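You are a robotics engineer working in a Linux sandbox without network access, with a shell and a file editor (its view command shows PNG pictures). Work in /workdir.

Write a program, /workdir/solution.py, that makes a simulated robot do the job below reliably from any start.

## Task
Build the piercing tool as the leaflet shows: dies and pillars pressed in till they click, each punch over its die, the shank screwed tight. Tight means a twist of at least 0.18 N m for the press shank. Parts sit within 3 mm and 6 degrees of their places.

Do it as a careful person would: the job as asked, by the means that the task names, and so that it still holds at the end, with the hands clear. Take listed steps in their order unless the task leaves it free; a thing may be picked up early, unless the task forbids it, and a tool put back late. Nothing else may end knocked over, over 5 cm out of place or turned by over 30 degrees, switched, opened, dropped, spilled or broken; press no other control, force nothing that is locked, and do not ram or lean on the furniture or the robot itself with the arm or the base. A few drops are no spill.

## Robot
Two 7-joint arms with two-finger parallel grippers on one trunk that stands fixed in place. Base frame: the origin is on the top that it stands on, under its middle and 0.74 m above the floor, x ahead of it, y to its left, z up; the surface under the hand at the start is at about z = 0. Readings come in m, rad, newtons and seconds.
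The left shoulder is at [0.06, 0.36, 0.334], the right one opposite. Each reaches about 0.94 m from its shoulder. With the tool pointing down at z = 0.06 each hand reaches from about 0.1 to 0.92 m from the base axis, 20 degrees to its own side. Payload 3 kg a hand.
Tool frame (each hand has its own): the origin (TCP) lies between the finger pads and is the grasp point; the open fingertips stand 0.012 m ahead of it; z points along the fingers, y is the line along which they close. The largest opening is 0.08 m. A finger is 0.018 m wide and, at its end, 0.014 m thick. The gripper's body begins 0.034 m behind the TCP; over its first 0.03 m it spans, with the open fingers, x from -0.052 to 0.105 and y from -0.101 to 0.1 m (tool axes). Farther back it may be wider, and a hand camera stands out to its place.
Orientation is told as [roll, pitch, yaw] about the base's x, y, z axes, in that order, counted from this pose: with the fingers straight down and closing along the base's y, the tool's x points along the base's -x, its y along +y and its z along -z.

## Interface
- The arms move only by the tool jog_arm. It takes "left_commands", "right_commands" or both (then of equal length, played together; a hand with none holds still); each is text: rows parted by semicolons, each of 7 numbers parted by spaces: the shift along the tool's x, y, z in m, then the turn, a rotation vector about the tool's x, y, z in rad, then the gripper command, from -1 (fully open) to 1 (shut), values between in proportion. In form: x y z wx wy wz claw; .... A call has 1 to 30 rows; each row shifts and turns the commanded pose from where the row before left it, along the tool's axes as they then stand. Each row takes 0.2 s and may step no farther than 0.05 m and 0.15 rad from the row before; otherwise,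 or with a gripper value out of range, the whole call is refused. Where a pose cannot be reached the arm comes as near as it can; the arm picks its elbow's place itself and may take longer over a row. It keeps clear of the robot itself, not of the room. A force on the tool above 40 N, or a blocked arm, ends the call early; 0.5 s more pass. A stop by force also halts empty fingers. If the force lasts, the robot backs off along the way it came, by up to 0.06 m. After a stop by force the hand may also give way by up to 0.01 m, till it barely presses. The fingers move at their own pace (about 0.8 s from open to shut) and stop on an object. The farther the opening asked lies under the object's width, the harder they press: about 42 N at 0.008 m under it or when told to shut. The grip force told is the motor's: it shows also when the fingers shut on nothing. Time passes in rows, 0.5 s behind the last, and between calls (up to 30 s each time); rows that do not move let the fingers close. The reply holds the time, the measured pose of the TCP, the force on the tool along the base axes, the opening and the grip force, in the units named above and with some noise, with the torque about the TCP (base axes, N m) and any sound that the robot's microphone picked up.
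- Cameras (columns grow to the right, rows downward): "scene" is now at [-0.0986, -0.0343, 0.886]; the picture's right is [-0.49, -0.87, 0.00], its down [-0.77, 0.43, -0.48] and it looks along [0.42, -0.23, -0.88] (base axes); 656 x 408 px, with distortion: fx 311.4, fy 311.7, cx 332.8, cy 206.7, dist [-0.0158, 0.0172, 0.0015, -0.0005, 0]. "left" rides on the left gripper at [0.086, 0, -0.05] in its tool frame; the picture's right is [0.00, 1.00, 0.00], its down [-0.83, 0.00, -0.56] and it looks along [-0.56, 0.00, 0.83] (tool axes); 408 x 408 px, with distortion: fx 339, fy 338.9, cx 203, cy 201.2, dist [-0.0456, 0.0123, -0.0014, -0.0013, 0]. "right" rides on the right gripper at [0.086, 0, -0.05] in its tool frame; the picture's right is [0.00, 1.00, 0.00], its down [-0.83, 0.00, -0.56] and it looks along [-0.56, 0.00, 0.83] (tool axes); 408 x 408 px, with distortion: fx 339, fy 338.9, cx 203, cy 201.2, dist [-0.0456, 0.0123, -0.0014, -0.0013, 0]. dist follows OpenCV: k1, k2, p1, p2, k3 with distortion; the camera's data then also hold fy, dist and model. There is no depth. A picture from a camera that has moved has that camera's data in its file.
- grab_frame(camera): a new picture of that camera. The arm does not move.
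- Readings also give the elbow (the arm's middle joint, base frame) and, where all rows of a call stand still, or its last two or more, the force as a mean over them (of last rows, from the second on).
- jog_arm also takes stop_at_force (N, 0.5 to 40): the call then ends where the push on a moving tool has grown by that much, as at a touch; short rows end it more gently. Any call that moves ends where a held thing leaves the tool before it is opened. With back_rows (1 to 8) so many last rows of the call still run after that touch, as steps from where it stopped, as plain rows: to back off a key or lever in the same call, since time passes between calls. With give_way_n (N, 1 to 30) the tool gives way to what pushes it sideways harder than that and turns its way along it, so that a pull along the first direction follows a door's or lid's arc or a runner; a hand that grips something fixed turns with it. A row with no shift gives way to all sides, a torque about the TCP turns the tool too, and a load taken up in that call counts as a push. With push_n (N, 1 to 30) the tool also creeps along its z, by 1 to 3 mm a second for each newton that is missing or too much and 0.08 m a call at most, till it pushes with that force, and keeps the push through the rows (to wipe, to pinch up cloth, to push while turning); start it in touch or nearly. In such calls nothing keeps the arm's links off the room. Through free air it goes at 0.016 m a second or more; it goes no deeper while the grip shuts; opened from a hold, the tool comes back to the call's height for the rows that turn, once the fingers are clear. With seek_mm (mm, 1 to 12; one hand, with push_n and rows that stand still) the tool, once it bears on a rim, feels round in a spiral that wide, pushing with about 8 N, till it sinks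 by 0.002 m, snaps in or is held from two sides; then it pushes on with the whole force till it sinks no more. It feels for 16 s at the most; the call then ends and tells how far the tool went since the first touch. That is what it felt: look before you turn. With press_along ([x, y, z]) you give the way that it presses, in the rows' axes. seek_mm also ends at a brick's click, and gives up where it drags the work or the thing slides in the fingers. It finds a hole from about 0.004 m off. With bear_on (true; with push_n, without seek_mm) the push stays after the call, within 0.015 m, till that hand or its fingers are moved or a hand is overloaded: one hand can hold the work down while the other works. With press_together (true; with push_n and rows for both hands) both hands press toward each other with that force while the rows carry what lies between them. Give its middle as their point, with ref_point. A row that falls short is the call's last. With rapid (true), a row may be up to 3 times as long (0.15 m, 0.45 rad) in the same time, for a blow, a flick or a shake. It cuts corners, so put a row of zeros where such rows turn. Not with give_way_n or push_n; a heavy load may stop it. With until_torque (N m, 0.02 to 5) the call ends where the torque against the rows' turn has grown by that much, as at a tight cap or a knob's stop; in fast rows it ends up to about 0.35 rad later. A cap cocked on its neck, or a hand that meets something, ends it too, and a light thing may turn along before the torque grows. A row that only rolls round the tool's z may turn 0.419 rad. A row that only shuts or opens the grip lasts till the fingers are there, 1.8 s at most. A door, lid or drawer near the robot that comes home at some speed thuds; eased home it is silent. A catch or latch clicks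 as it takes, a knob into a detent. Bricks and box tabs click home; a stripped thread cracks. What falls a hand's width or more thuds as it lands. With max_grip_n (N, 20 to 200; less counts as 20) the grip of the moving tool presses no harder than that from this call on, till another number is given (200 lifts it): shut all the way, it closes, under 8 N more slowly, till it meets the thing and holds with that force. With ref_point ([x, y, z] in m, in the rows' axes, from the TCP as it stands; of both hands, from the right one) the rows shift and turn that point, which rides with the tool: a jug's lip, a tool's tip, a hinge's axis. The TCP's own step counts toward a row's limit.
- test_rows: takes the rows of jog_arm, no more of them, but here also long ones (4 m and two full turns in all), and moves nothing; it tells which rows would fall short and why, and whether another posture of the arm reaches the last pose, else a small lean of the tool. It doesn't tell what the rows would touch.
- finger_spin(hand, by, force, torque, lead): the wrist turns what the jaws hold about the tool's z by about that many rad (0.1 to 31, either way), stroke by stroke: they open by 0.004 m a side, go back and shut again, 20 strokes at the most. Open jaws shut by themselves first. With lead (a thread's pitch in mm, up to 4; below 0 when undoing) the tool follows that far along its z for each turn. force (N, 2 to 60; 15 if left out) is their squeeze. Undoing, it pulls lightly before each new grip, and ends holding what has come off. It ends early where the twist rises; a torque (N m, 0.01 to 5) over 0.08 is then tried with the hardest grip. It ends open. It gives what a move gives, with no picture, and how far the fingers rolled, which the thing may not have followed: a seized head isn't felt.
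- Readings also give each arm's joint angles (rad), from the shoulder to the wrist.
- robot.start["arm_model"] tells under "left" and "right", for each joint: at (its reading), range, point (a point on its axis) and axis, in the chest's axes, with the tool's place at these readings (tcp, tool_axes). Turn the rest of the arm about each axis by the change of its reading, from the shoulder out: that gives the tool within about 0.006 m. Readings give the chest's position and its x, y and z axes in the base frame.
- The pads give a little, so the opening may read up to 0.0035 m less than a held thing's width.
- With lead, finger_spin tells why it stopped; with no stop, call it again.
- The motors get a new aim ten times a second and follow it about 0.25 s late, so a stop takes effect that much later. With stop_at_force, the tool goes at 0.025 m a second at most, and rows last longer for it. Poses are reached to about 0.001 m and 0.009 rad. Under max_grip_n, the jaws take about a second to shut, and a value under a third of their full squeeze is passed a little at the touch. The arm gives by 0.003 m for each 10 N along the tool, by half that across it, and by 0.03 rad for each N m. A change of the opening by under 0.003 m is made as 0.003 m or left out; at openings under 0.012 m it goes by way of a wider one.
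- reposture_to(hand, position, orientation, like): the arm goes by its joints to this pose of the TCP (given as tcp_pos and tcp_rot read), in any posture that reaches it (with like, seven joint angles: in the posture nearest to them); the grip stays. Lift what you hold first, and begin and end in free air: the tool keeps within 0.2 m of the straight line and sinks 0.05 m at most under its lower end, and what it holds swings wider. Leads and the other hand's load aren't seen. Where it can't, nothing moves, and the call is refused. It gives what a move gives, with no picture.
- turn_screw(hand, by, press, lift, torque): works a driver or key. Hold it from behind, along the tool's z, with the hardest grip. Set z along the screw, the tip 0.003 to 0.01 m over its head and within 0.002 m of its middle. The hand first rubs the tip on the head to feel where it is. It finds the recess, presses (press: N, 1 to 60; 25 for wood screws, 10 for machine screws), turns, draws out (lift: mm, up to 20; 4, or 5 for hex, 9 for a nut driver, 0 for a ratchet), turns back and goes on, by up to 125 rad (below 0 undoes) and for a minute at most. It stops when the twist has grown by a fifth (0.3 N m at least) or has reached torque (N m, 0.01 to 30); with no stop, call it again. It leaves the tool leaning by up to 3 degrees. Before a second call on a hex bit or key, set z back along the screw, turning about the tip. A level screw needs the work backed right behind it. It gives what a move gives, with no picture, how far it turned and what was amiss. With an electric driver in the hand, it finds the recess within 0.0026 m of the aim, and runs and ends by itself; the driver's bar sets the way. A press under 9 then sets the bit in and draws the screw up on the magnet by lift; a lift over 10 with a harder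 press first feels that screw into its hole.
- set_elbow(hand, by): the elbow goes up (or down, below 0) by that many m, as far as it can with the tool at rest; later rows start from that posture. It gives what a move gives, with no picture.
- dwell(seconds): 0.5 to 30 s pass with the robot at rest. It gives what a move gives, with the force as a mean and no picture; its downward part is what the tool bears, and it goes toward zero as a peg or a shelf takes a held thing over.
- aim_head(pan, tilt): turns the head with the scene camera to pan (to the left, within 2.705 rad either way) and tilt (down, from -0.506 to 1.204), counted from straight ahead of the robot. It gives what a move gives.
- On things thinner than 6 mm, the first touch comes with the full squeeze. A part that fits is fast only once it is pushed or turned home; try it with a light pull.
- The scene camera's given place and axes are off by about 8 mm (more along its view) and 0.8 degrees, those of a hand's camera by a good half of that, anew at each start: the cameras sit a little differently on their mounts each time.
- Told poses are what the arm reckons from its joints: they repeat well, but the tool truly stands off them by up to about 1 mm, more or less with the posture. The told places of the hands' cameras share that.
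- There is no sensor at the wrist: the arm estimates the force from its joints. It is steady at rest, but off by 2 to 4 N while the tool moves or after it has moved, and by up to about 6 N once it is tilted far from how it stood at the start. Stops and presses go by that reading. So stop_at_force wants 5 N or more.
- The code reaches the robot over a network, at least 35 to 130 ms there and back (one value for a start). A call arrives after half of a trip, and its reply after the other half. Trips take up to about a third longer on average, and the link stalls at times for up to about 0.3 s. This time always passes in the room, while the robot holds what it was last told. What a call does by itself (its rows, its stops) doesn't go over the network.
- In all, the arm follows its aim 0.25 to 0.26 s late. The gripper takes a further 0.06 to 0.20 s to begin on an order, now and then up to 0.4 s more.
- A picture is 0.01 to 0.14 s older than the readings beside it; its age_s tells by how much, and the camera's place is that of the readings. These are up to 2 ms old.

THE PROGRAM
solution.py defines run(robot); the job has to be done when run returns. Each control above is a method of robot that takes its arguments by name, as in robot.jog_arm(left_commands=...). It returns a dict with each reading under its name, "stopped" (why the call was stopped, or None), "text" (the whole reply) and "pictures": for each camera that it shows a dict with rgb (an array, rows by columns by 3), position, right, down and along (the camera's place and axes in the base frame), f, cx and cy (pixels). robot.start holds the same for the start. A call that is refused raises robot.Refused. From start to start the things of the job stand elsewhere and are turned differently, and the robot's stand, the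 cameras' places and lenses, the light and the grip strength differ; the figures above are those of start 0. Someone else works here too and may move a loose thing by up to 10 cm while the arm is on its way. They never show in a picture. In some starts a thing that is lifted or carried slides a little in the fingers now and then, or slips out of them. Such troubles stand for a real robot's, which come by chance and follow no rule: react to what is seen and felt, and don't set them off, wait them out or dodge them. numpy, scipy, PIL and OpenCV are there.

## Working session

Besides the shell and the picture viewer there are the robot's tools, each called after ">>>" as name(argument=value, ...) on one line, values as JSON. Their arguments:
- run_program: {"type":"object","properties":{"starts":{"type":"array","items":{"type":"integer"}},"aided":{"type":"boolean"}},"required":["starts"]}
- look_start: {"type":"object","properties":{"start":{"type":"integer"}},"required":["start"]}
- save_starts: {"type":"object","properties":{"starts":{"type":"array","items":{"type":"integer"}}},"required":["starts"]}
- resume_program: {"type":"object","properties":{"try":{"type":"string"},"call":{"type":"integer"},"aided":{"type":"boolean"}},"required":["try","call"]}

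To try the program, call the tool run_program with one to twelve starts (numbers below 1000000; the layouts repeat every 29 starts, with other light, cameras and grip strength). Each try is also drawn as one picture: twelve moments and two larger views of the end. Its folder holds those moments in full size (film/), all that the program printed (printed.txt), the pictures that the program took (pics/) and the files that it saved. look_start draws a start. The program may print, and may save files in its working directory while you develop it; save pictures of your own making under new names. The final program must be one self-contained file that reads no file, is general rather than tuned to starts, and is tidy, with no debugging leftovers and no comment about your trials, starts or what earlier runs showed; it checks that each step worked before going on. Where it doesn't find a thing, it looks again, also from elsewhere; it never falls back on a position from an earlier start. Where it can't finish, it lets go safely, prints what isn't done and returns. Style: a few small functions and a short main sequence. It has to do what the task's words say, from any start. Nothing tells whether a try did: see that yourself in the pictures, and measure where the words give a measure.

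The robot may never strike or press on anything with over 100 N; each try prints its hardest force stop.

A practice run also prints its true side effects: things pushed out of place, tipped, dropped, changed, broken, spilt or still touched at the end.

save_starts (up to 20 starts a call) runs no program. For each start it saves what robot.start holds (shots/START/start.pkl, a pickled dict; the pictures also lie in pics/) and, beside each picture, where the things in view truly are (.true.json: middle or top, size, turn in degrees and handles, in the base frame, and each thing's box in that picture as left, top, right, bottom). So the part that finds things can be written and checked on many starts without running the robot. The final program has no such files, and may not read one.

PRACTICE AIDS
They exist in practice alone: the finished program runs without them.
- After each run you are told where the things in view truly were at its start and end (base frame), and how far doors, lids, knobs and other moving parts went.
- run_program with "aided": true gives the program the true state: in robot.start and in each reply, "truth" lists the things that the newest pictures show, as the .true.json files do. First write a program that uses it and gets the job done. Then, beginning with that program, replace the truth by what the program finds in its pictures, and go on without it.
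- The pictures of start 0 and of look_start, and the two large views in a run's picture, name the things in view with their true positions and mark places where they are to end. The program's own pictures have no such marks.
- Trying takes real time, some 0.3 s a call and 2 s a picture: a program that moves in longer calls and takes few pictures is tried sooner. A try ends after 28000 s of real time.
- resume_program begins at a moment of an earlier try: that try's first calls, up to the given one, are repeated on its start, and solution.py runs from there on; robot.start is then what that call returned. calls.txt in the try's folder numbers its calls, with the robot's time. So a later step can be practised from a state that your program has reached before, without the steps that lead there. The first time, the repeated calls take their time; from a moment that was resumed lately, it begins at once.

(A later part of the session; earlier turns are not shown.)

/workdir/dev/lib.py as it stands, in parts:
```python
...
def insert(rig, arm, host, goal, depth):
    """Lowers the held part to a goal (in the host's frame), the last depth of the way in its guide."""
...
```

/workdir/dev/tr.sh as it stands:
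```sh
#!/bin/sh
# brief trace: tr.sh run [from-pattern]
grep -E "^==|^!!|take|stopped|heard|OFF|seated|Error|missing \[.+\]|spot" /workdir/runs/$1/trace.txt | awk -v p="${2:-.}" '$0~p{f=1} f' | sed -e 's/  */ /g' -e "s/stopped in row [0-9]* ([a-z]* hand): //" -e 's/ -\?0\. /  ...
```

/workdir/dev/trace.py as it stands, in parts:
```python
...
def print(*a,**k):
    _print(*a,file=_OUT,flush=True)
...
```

>>> run_program(starts=[37,52,30,56], aided=true)

```text
start 37: the program ran to its end; ended at 1015 s after 512 calls; force stops 0; side effects: none; picture: runs/018_start37/film.png
truly, at the start (base frame, m): die shoe middle [0.406, -0.17, 0.01], turned -144.0 degrees; stripper collar middle [0.576, -0.432, 0.006], turned 130.0 degrees; blue die spring middle [0.241, -0.234, 0.014], turned -25.0 degrees; blue die spring middle [0.296, -0.276, 0.014], turned -84.0 degrees; large piercing punch middle [0.171, -0.188, 0.031], turned 41.0 degrees; small piercing punch middle [0.35, -0.095, 0.031], turned -131.0 degrees; black stripper plate middle [0.387, -0.417, 0.005], turned 33.0 degrees; orange punch plate middle [0.513, -0.276, 0.018], turned -143.0 degrees; guide pillar middle [0.158, 0.007, 0.052], turned -64.0 degrees; guide pillar middle [0.181, -0.039, 0.052], turned -64.0 degrees; large die button middle [0.214, 0.059, 0.01], turned 45.0 degrees; press shank middle [0.321, -0.045, 0.018], turned -43.0 degrees; piercing tool leaflet middle [0.56, -0.021, 0.133], turned -41.0 degrees
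truly, at the end (base frame, m): die shoe middle [0.406, -0.17, 0.01], turned -143.0 degrees; large piercing punch middle [0.419, -0.16, 0.065], turned -162.0 degrees; black stripper plate middle [0.406, -0.17, 0.037], turned -143.0 degrees; orange punch plate middle [0.406, -0.17, 0.088], turned -143.0 degrees; guide pillar middle [0.364, -0.201, 0.051], turned 8.0 degrees; guide pillar middle [0.448, -0.139, 0.051], turned -172.0 degrees; press shank middle [0.406, -0.17, 0.114], turned -143.0 degrees; piercing tool leaflet middle [0.56, -0.021, 0.133], turned -41.0 degrees; pillar and punch holder middle [0.192, -0.063, 0.012], turned -64.0 degrees

start 52: the program ran to its end; ended at 1042 s after 518 calls; force stops 1, the hardest at 40 N; side effects: none; picture: runs/018_start52/film.png
truly, at the start (base frame, m): die shoe middle [0.403, 0.186, 0.01], turned -31.0 degrees; stripper collar middle [0.309, -0.09, 0.006], turned -130.0 degrees; blue die spring middle [0.236, 0.19, 0.014], turned 179.0 degrees; stripper collar middle [0.201, 0.281, 0.006], turned -115.0 degrees; blue die spring middle [0.267, 0.326, 0.014], turned 84.0 degrees; large piercing punch middle [0.498, 0.478, 0.031], turned -100.0 degrees; small piercing punch middle [0.346, 0.48, 0.031], turned -121.0 degrees; black stripper plate middle [0.163, 0.104, 0.005], turned -123.0 degrees; orange punch plate middle [0.298, 0.042, 0.018], turned 29.0 degrees; guide pillar middle [0.558, 0.444, 0.052], turned -133.0 degrees; guide pillar middle [0.522, 0.406, 0.052], turned -133.0 degrees; large die button middle [0.295, 0.162, 0.01], turned -177.0 degrees; small die button middle [0.587, 0.217, 0.01], turned -61.0 degrees; press shank middle [0.667, 0.321, 0.018], turned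 151.0 degrees; piercing tool leaflet middle [0.62, 0.038, 0.133], turned -135.0 degrees; pillar and punch holder middle [0.505, 0.387, 0.012], turned -133.0 degrees
truly, at the end (base frame, m): die shoe middle [0.404, 0.186, 0.01], turned -29.0 degrees; small piercing punch middle [0.418, 0.178, 0.065], turned 72.0 degrees; black stripper plate middle [0.404, 0.186, 0.037], turned -30.0 degrees; orange punch plate middle [0.404, 0.186, 0.088], turned -29.0 degrees; guide pillar middle [0.359, 0.211, 0.051], turned 135.0 degrees; guide pillar middle [0.449, 0.16, 0.051], turned -180.0 degrees; press shank middle [0.404, 0.186, 0.114], turned 62.0 degrees; piercing tool leaflet middle [0.62, 0.038, 0.133], turned -135.0 degrees; pillar and punch holder middle [0.504, 0.387, 0.012], turned -133.0 degrees

start 30: the program ran to its end; ended at 1073 s after 519 calls; force stops 1, the hardest at 40 N; side effects: none; picture: runs/018_start30/film.png
truly, at the start (base frame, m): die shoe middle [0.425, 0.178, 0.01], turned -51.0 degrees; stripper collar middle [0.341, 0.291, 0.006], turned -21.0 degrees; blue die spring middle [0.394, 0.462, 0.014], turned 97.0 degrees; stripper collar middle [0.325, 0.08, 0.006], turned 162.0 degrees; blue die spring middle [0.323, 0.341, 0.014], turned 40.0 degrees; large piercing punch middle [0.292, 0.387, 0.031], turned 126.0 degrees; small piercing punch middle [0.536, 0.237, 0.031], turned 177.0 degrees; black stripper plate middle [0.103, 0.159, 0.005], turned 38.0 degrees; orange punch plate middle [0.232, 0.038, 0.018], turned -6.0 degrees; guide pillar middle [0.558, 0.401, 0.052], turned -128.0 degrees; guide pillar middle [0.526, 0.36, 0.052], turned -128.0 degrees; large die button middle [0.359, 0.374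, 0.01], turned -101.0 degrees; small die button middle [0.411, 0.357, 0.01], turned 166.0 degrees; press shank middle [0.576, 0.564, 0.018], turned 161.0 degrees; piercing tool leaflet middle [0.538, -0.045, 0.133], turned -133.0 degrees; pillar and punch holder middle [0.51, 0.34, 0.012], turned -128.0 degrees
truly, at the end (base frame, m): die shoe middle [0.427, 0.178, 0.01], turned -50.0 degrees; large piercing punch middle [0.416, 0.19, 0.065], turned 66.0 degrees; black stripper plate middle [0.427, 0.178, 0.037], turned -50.0 degrees; orange punch plate middle [0.427, 0.178, 0.088], turned -50.0 degrees; guide pillar middle [0.393, 0.218, 0.051], turned -154.0 degrees; guide pillar middle [0.46, 0.138, 0.051], turned -139.0 degrees; press shank middle [0.427, 0.178, 0.114], turned 96.0 degrees; pillar and punch holder middle [0.51, 0.34, 0.012], turned -128.0 degrees; piercing tool leaflet middle [0.538, -0.045, 0.133], turned -133.0 degrees

start 56: the program ran to its end; ended at 348 s after 202 calls; force stops 0; side effects: none; picture: runs/018_start56/film.png
truly, at the start (base frame, m): die shoe middle [0.344, -0.27, 0.01], turned -45.0 degrees; stripper collar middle [0.574, -0.315, 0.006], turned -173.0 degrees; blue die spring middle [0.233, -0.284, 0.014], turned -49.0 degrees; stripper collar middle [0.457, -0.314, 0.006], turned -19.0 degrees; blue die spring middle [0.451, -0.109, 0.014], turned 45.0 degrees; large piercing punch middle [0.407, -0.143, 0.031], turned 108.0 degrees; small piercing punch middle [0.077, 0.079, 0.031], turned -137.0 degrees; black stripper plate middle [0.459, -0.497, 0.005], turned 31.0 degrees; orange punch plate middle [0.378, -0.438, 0.018], turned -144.0 degrees; guide pillar middle [0.123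, -0.091, 0.052], turned -57.0 degrees; guide pillar middle [0.151, -0.135, 0.052], turned -57.0 degrees; large die button middle [0.326, -0.08, 0.01], turned -19.0 degrees; small die button middle [0.448, -0.242, 0.01], turned -103.0 degrees; press shank middle [0.257, -0.391, 0.018], turned -81.0 degrees; piercing tool leaflet middle [0.616, -0.062, 0.133], turned -50.0 degrees; reducer leaflet middle [0.605, 0.323, 0.133], turned 135.0 degrees
truly, at the end (base frame, m): die shoe middle [0.344, -0.27, 0.01], turned -45.0 degrees; stripper collar middle [0.574, -0.315, 0.006], turned -173.0 degrees; blue die spring middle [0.233, -0.284, 0.014], turned -49.0 degrees; stripper collar middle [0.457, -0.314, 0.006], turned -19.0 degrees; small piercing punch middle [0.077, 0.079, 0.031], turned -137.0 degrees; black stripper plate middle [0.459, -0.497, 0.005], turned 31.0 degrees; orange punch plate middle [0.378, -0.438, 0.018], turned -144.0 degrees; guide pillar middle [0.123, -0.091, 0.052], turned -57.0 degrees; guide pillar middle [0.307, -0.233, 0.051], turned 0.0 degrees; large die button middle [0.332, -0.259, 0.019], turned -19.0 degrees; small die button middle [0.355, -0.281, 0.019], turned -147.0 degrees; press shank middle [0.257, -0.391, 0.018], turned -81.0 degrees; pillar and punch holder middle [0.165, -0.156, 0.012], turned -57.0 degrees
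```

```bash
cd /workdir; for s in 37 52 30; do echo "--- $s"; sh dev/tr.sh 018_start$s | grep -E "^!!|seated|Error|hardest" | grep -v reposture | cut -c1-70 | sed 's/seated \(0\...\)[0-9]*/\1/' | awk '{printf "%s %s | ",$1,($1=="!!"?$0:$5)}'; echo; sed -n '/== shank/,$p' runs/018_start$s/trace.txt | grep -E "fin|^\[|foot" | tail -16 | sed 's/  */ /g' | cut -c1-250; done; echo --- 56; tail -14 runs/018_start56/trace.txt | sed 's/  */ /g' | cut -c1-200
```

```text
--- 37
0.61 0 | 0.68 0 | 0.53 0.00031218 | 0.50 0 | 0.46 -0.00069671 | 0.70 -0.00008883 | 0.58 0 | 0.63 -0.00063128 | 0.70 0 | 
 #484 jog l t818 [ 405.7 -169. 127.8] F [-0.5 0.6 -2.1] w24.8 foot [ 405.9 -169.2 101.1] sl1.14 {'stopped': 'stopped in row 5 (left hand): force'}
 #485 jog l t819 [ 405.9 -169.3 127.8] F [ 1.5 -0.2 1.5] w24.8 foot [ 406.1 -169.5 101.1] sl1.14 
 #486 jog l t820 [ 405.9 -169.2 127.8] F [0.1 0.8 3. ] w24.8 foot [ 406.1 -169.5 101.1] sl1.14 
 #487 jog l t821 [ 405.9 -169.2 127.8] F [-0.9 1.2 2.1] w24.8 foot [ 406.1 -169.5 101.1] sl1.14 
 #488 jog l t822 [ 405.9 -169.2 127.8] F [-0.9 1.2 2.1] w24.8 foot [ 406.1 -169.5 101.1] sl1.14 
 #491 fin l t886 [ 406.1 -169.8 125.9] F [-0.3 1.3 -0.8] w38.9 foot [ 405.9 -169.7 99.2] sl1.06 {'fingers rolled': 7.976, 'strokes': 10}
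[0.0, 0.09, -0.03] [-0.22, 0.2, -0.09]
 #494 fin l t948 [ 406.3 -168.9 122.5] F [-1.3 -0.6 0.2] w38.9 foot [ 406.4 -168.6 95.8] sl0.22 {'fingers rolled': 13.788, 'strokes': 5}
[-0.15, -0.03, 0.04] [-0.24, 0.19, -0.08]
 #497 fin l t979 [ 406. -169.3 121. ] F [-1.3 0.9 0. ] w38.9 foot [ 405.9 -169.3 94.3] sl1.00 {'stopped': 'the twist at the wrist rose to the torque asked for', 'fingers rolled': 3.107, 'strokes': 3}
[-0.07, 0.07, 0.05] [-0.23, 0.15, -0.04]
 #500 fin l t996 [ 406.2 -169.6 121.3] F [ 0.2 0.7 -0.7] w39.6 foot [ 406.1 -169.5 94.6] sl1.02 {'stopped': 'the twist at the wrist rose to the torque asked for', 'fingers rolled': 0.663, 'strokes': 2}
[-0.2, 0.08, 0.12] [-0.18, 0.2, -0.03]
 #503 fin l t1010 [ 406.8 -169.7 121.2] F [-1.1 0.6 -0.7] w38.9 foot [ 406.7 -169.6 94.5] sl1.01 {'stopped': 'the twist at the wrist rose to the torque asked for', 'fingers rolled': 0.035, 'strokes': 2}
[0.06, -0.02, 0.05] [-0.16, 0.22, -0.04]
 #506 jog l t1012 [ 406.8 -169.7 121.2] F [-1.2 0.6 -0.7] w32.8 foot [ 406.7 -169.6 94.5] sl1.01 
--- 52
0.76 -0.00069752 | 0.72 0 | 0.51 0 | 0.69 0 | 0.71 0 | 0.71 0 | 0.68 -0.00051326 | 0.74 0 | 0.63 0 | 
 #491 jog l t848 [404.5 185.6 128.6] F [-1.2 -0.9 -2.5] w24.6 foot [404.1 185.6 101. ] sl0.26 {'stopped': 'stopped in row 3 (left hand): force'}
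 #492 jog l t848 [404.7 185.6 128.6] F [-2.8 0.7 3.7] w24.6 foot [404.2 185.5 101. ] sl0.26 
 #493 jog l t850 [404.8 185.5 128.6] F [-1.5 -2.3 8. ] w24.6 foot [404.4 185.5 101. ] sl0.26 
 #494 jog l t851 [404.8 185.5 128.6] F [-1.5 -3.7 8. ] w24.6 foot [404.4 185.5 101. ] sl0.26 
 #495 jog l t851 [404.7 185.4 128.6] F [-1.4 -1.9 5.6] w24.6 foot [404.3 185.4 101. ] sl0.26 
 #498 fin l t912 [403.5 185.7 126.9] F [ 1.6 -1.1 1.5] w38.6 foot [404.2 185.2 99.3] sl0.26 {'fingers rolled': 6.772, 'strokes': 7}
[0.25, 0.09, 0.22] [-0.11, 0.03, 0.14]
 #501 fin l t979 [403.9 185.5 124.4] F [0.2 0.1 1. ] w38.4 foot [403.2 185.9 96.8] sl0.27 {'fingers rolled': 15.708, 'strokes': 6}
[0.02, 0.1, 0.12] [-0.11, 0.02, 0.15]
 #504 fin l t1008 [403.9 185.9 123. ] F [0.6 0.3 1.2] w38.9 foot [403.5 185.3 95.4] sl0.26 {'stopped': 'the twist at the wrist rose to the torque asked for', 'fingers rolled': 2.601, 'strokes': 3}
[0.02, -0.11, 0.04] [-0.1, 0.05, 0.15]
 #507 fin l t1022 [404. 186. 122.9] F [-0.4 0.4 1.1] w38.9 foot [403.5 185.5 95.3] sl0.26 {'stopped': 'the twist at the wrist rose to the torque asked for', 'fingers rolled': 0.157, 'strokes': 2}
[0.06, -0.1, 0.19] [-0.11, 0.04, 0.15]
 #510 fin l t1036 [404.2 186.1 122.6] F [-0.4 0.7 0.2] w38.4 foot [403.6 185.8 95. ] sl0.26 {'stopped': 'the twist at the wrist rose to the torque asked for', 'fingers rolled': 0.157, 'strokes': 2}
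[0.09, -0.18, 0.08] [-0.11, 0.05, 0.15]
 #513 jog l t1038 [404.2 186.1 122.6] F [-0.4 0.7 0.1] w32.5 foot [403.6 185.8 95. ] sl0.26 
--- 30
0.67 0 | 0.60 0.00064611 | 0.44 0.00044657 | 0.59 0 | 0.57 0 | 0.69 0.00023499 | 0.65 0 | 0.67 0 | 0.67 -0.00040832 | 
 #493 jog l t855 [425.4 178. 128. ] F [ 0.4 -1.2 -1.7] w24.5 foot [425.9 177.6 100.9] sl0.33 {'stopped': 'stopped in row 4 (left hand): force'}
 #494 jog l t856 [425.5 177.7 128. ] F [-1.4 0. 7.5] w24.5 foot [426. 177.4 100.9] sl0.33 
 #495 jog l t857 [425.5 177.7 127.9] F [-1.3 -1.2 4.3] w24.5 foot [426. 177.3 100.8] sl0.33 
 #496 jog l t858 [425.5 177.7 127.9] F [-1.9 -1.7 3.3] w24.5 foot [426. 177.4 100.8] sl0.33 
 #497 jog l t859 [425.4 177.6 127.9] F [ 1.3 -0.3 2.8] w24.5 foot [425.9 177.3 100.8] sl0.33 
 #500 fin l t910 [425.7 177.4 125.7] F [ 0.3 -1.1 1. ] w38.5 foot [424.9 177.5 98.6] sl0.34 {'fingers rolled': 12.008, 'strokes': 5}
[0.31, 0.03, -0.03] [-0.07, 0.18, 0.05]
 #503 fin l t974 [425.3 177.8 122.8] F [ 1.5 -2.2 0.9] w38.6 foot [424.8 177.7 95.7] sl0.34 {'fingers rolled': 8.884, 'strokes': 7}
[0.36, 0.05, -0.07] [-0.06, 0.17, 0.06]
 #506 fin l t1004 [426.1 178.5 121.6] F [ 0. -1.4 -0.2] w38.9 foot [425.5 178.3 94.5] sl0.34 {'stopped': 'the twist at the wrist rose to the torque asked for', 'fingers rolled': 3.613, 'strokes': 3}
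[0.29, -0.24, -0.02] [-0.08, 0.19, 0.06]
 #509 fin l t1019 [426.3 178.1 121.3] F [ 0.5 -2.1 1.2] w38.8 foot [425.7 178. 94.2] sl0.34 {'stopped': 'the twist at the wrist rose to the torque asked for', 'fingers rolled': 0.157, 'strokes': 2}
[0.31, -0.17, -0.08] [-0.07, 0.19, 0.06]
 #512 fin l t1067 [425.2 178.3 120.4] F [-0.9 -0.9 0.7] w39.5 foot [425.5 178. 93.3] sl0.33 {'stopped': 'the twist at the wrist rose to the torque asked for', 'fingers rolled': 4.032, 'strokes': 5}
[0.19, -0.26, -0.16] [-0.06, 0.18, 0.04]
 #515 jog l t1069 [425.2 178.3 120.3] F [-0.9 -0.8 0.7] w32.4 foot [425.5 178. 93.2] sl0.33 
--- 56
 #194 jog l t335 [122.8 -90.8 209.7] F [-0.8 0.6 -2.2] w29.9 sl0.52 
!! #194 the fingers missed the pillar
the fingers missed the pillar
== pillar 52 call 194 cpu42
 take left pillar [122.4 -91.1 5. ] slant 0.00 cost 1.4
 #195 rep l t339 [122.1 -91.2 209.2] F [-0.6 -0.7 -0.1] w29.9 sl0.53 
 spot v34 pillar 0.33 [-0.1 0. 0. 0. 0. 0. ]
 #198 jog l t342 [122.2 -91.3 123.1] F [ 1.3 -0.2 -1.1] w29.9 sl0.51 
 spot v35 pillar 0.41 [-0. -0.1 0. 0. 0. 0. ]
 #201 jog l t346 [122.8 -90.6 97.1] F [-0.7 -0.7 -0.8] w29.9 sl0.51 
 #202 jog l t348 [122.3 -91. 209.1] F [-2.6 0.2 -1.4] w29.9 sl0.52 
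!! #202 the fingers missed the pillar
the fingers missed the pillar
end cpu44
```

```bash
cd /workdir
cat > tmp/p11.py <<'E'
import sys;sys.path.insert(0,'/workdir/dev')
from tools import *
for s in (37,52,30):
    L=pickle.load(open(f'/workdir/runs/018_start{s}/log.pkl','rb'))
    for e in L[-8:]:
        print(s,e['call'],[(t['name'][-5:],t['centre'],t['yaw'],t['tilt'],{k:v for k,v in t.items() if k not in('name','centre','yaw','tilt','size','box','foot_top_z')}) for t in e['truth'] if t['name'] in('press shank','orange punch plate')])
E
python3 tmp/p11.py; grep -c heard runs/018_start30/trace.txt; grep heard runs/018_start30/trace.txt | cut -c1-170; cat runs/018_start30/printed.txt | head; grep -B12 "^!! #1[0-9][0-9] the fingers" runs/018_start56/trace.txt | head -14 | cut -c1-200
```

```text
37 477 [('plate', [0.405, -0.17, 0.088], -143.0, 0, {}), ('shank', [0.405, -0.17, 0.143], -126.0, 0, {})]
37 490 [('plate', [0.406, -0.17, 0.088], -143.0, 0, {}), ('shank', [0.406, -0.17, 0.119], -128.0, 0, {})]
37 493 [('plate', [0.406, -0.17, 0.088], -143.0, 0, {}), ('shank', [0.406, -0.17, 0.117], 135.0, 0, {})]
37 496 [('plate', [0.405, -0.169, 0.088], -143.0, 0, {}), ('shank', [0.405, -0.169, 0.115], 65.0, 0, {})]
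37 499 [('plate', [0.406, -0.17, 0.088], -143.0, 0, {}), ('shank', [0.406, -0.17, 0.114], -125.0, 0, {})]
37 502 [('plate', [0.406, -0.17, 0.088], -143.0, 0, {}), ('shank', [0.406, -0.17, 0.114], -142.0, 0, {})]
37 505 [('plate', [0.406, -0.17, 0.088], -143.0, 0, {}), ('shank', [0.406, -0.17, 0.114], -143.0, 0, {})]
37 510 [('plate', [0.406, -0.17, 0.088], -143.0, 0, {}), ('shank', [0.406, -0.17, 0.114], -143.0, 0, {})]
52 479 [('plate', [0.404, 0.187, 0.088], -31.0, 0, {}), ('shank', [0.405, 0.187, 0.143], 75.0, 0, {})]
52 497 [('plate', [0.404, 0.186, 0.088], -29.0, 0, {}), ('shank', [0.404, 0.186, 0.119], 75.0, 0, {})]
52 500 [('plate', [0.404, 0.186, 0.088], -30.0, 0, {}), ('shank', [0.404, 0.186, 0.118], 48.0, 0, {})]
52 503 [('plate', [0.404, 0.186, 0.088], -30.0, 0, {}), ('shank', [0.404, 0.186, 0.115], -131.0, 0, {})]
52 506 [('plate', [0.404, 0.186, 0.088], -29.0, 0, {}), ('shank', [0.404, 0.186, 0.114], 77.0, 0, {})]
52 509 [('plate', [0.404, 0.186, 0.088], -29.0, 0, {}), ('shank', [0.404, 0.186, 0.114], 62.0, 0, {})]
52 512 [('plate', [0.404, 0.186, 0.088], -29.0, 0, {}), ('shank', [0.404, 0.186, 0.114], 62.0, 0, {})]
52 517 [('plate', [0.404, 0.186, 0.088], -29.0, 0, {}), ('shank', [0.404, 0.186, 0.114], 62.0, 0, {})]
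30 486 [('plate', [0.426, 0.178, 0.088], -51.0, 0, {}), ('shank', [0.426, 0.178, 0.143], 111.0, 0, {})]
30 499 [('plate', [0.426, 0.178, 0.088], -49.0, 0, {}), ('shank', [0.426, 0.178, 0.119], 111.0, 0, {})]
30 502 [('plate', [0.427, 0.178, 0.088], -50.0, 0, {}), ('shank', [0.427, 0.178, 0.117], 143.0, 0, {})]
30 505 [('plate', [0.427, 0.178, 0.088], -50.0, 0, {}), ('shank', [0.427, 0.178, 0.115], -6.0, 0, {})]
30 508 [('plate', [0.426, 0.178, 0.088], -50.0, 0, {}), ('shank', [0.426, 0.178, 0.114], 114.0, 0, {})]
30 511 [('plate', [0.426, 0.178, 0.088], -49.0, 0, {}), ('shank', [0.426, 0.178, 0.114], 97.0, 0, {})]
30 514 [('plate', [0.427, 0.178, 0.088], -50.0, 0, {}), ('shank', [0.427, 0.178, 0.114], 96.0, 0, {})]
30 519 [('plate', [0.427, 0.178, 0.088], -50.0, 0, {}), ('shank', [0.427, 0.178, 0.114], 96.0, 0, {})]
4
    #107 jog r t187 [415.3 189.9  40.7] F [-2.6 -5.1 31.9] w0.0 sl0.98 {'heard': 'snap'}
    #142 jog r t243 [434.9 165.5  40.7] F [-0.5 -3.3 30.6] w0.0 sl1.00 {'heard': 'snap'}
    #197 jog l t338 [393.8 218.1 110.1] F [-9.3  2.1 27.6] w0.0 sl0.20 {'heard': 'snap'}
    #230 jog l t390 [457.9 137.5 110. ] F [-3.2 -1.2  8.4] w0.0 sl0.49 {'stopped': 'stopped in row 1 (left hand): the force on the tool passed its limit at 40 N (the read
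    #175 jog l t303 [ 305.7 -232.9  140.5] F [-1.7 -0.9 -1.2] w0.0 sl0.91 
== pillar 52 call 175 cpu40
  take left pillar [123.  -90.7   5. ] slant 0.00 cost 1.5
    #176 jog l t304 [ 305.5 -233.1  140.5] F [-1.6 -0.9 -1.2] w29.9 sl0.91 
    #177 rep r t307 [ -60.1 -870.9  521. ] F [-0.8 -0.1  0.7] w80.1 sl1.01 
    #178 rep l t310 [ 183.7 -195.5  273.2] F [-0.8 -0.6 -1.5] w29.9 sl0.85 
    #179 rep l t314 [123.1 -90.3 209.3] F [-1.2 -1.  -1. ] w29.9 sl0.53 
   spot v30 pillar 0.34 [-0.4 -0.8  0.   0.  -0.   0. ]
    #182 jog l t317 [122.4 -91.  122.6] F [-1.   1.6 -0.1] w29.9 sl0.51 
   spot v31 pillar 0.45 [0.4 0.  0.  0.  0.  0. ]
    #185 jog l t320 [122.  -90.5 103. ] F [-0.4  1.1 -0.9] w29.9 sl0.51 
    #186 jog l t323 [122.3 -90.4 209.3] F [ 0.1 -0.3 -0.9] w29.9 sl0.52 
!! #186 the fingers missed the pillar
the fingers missed the pillar
```

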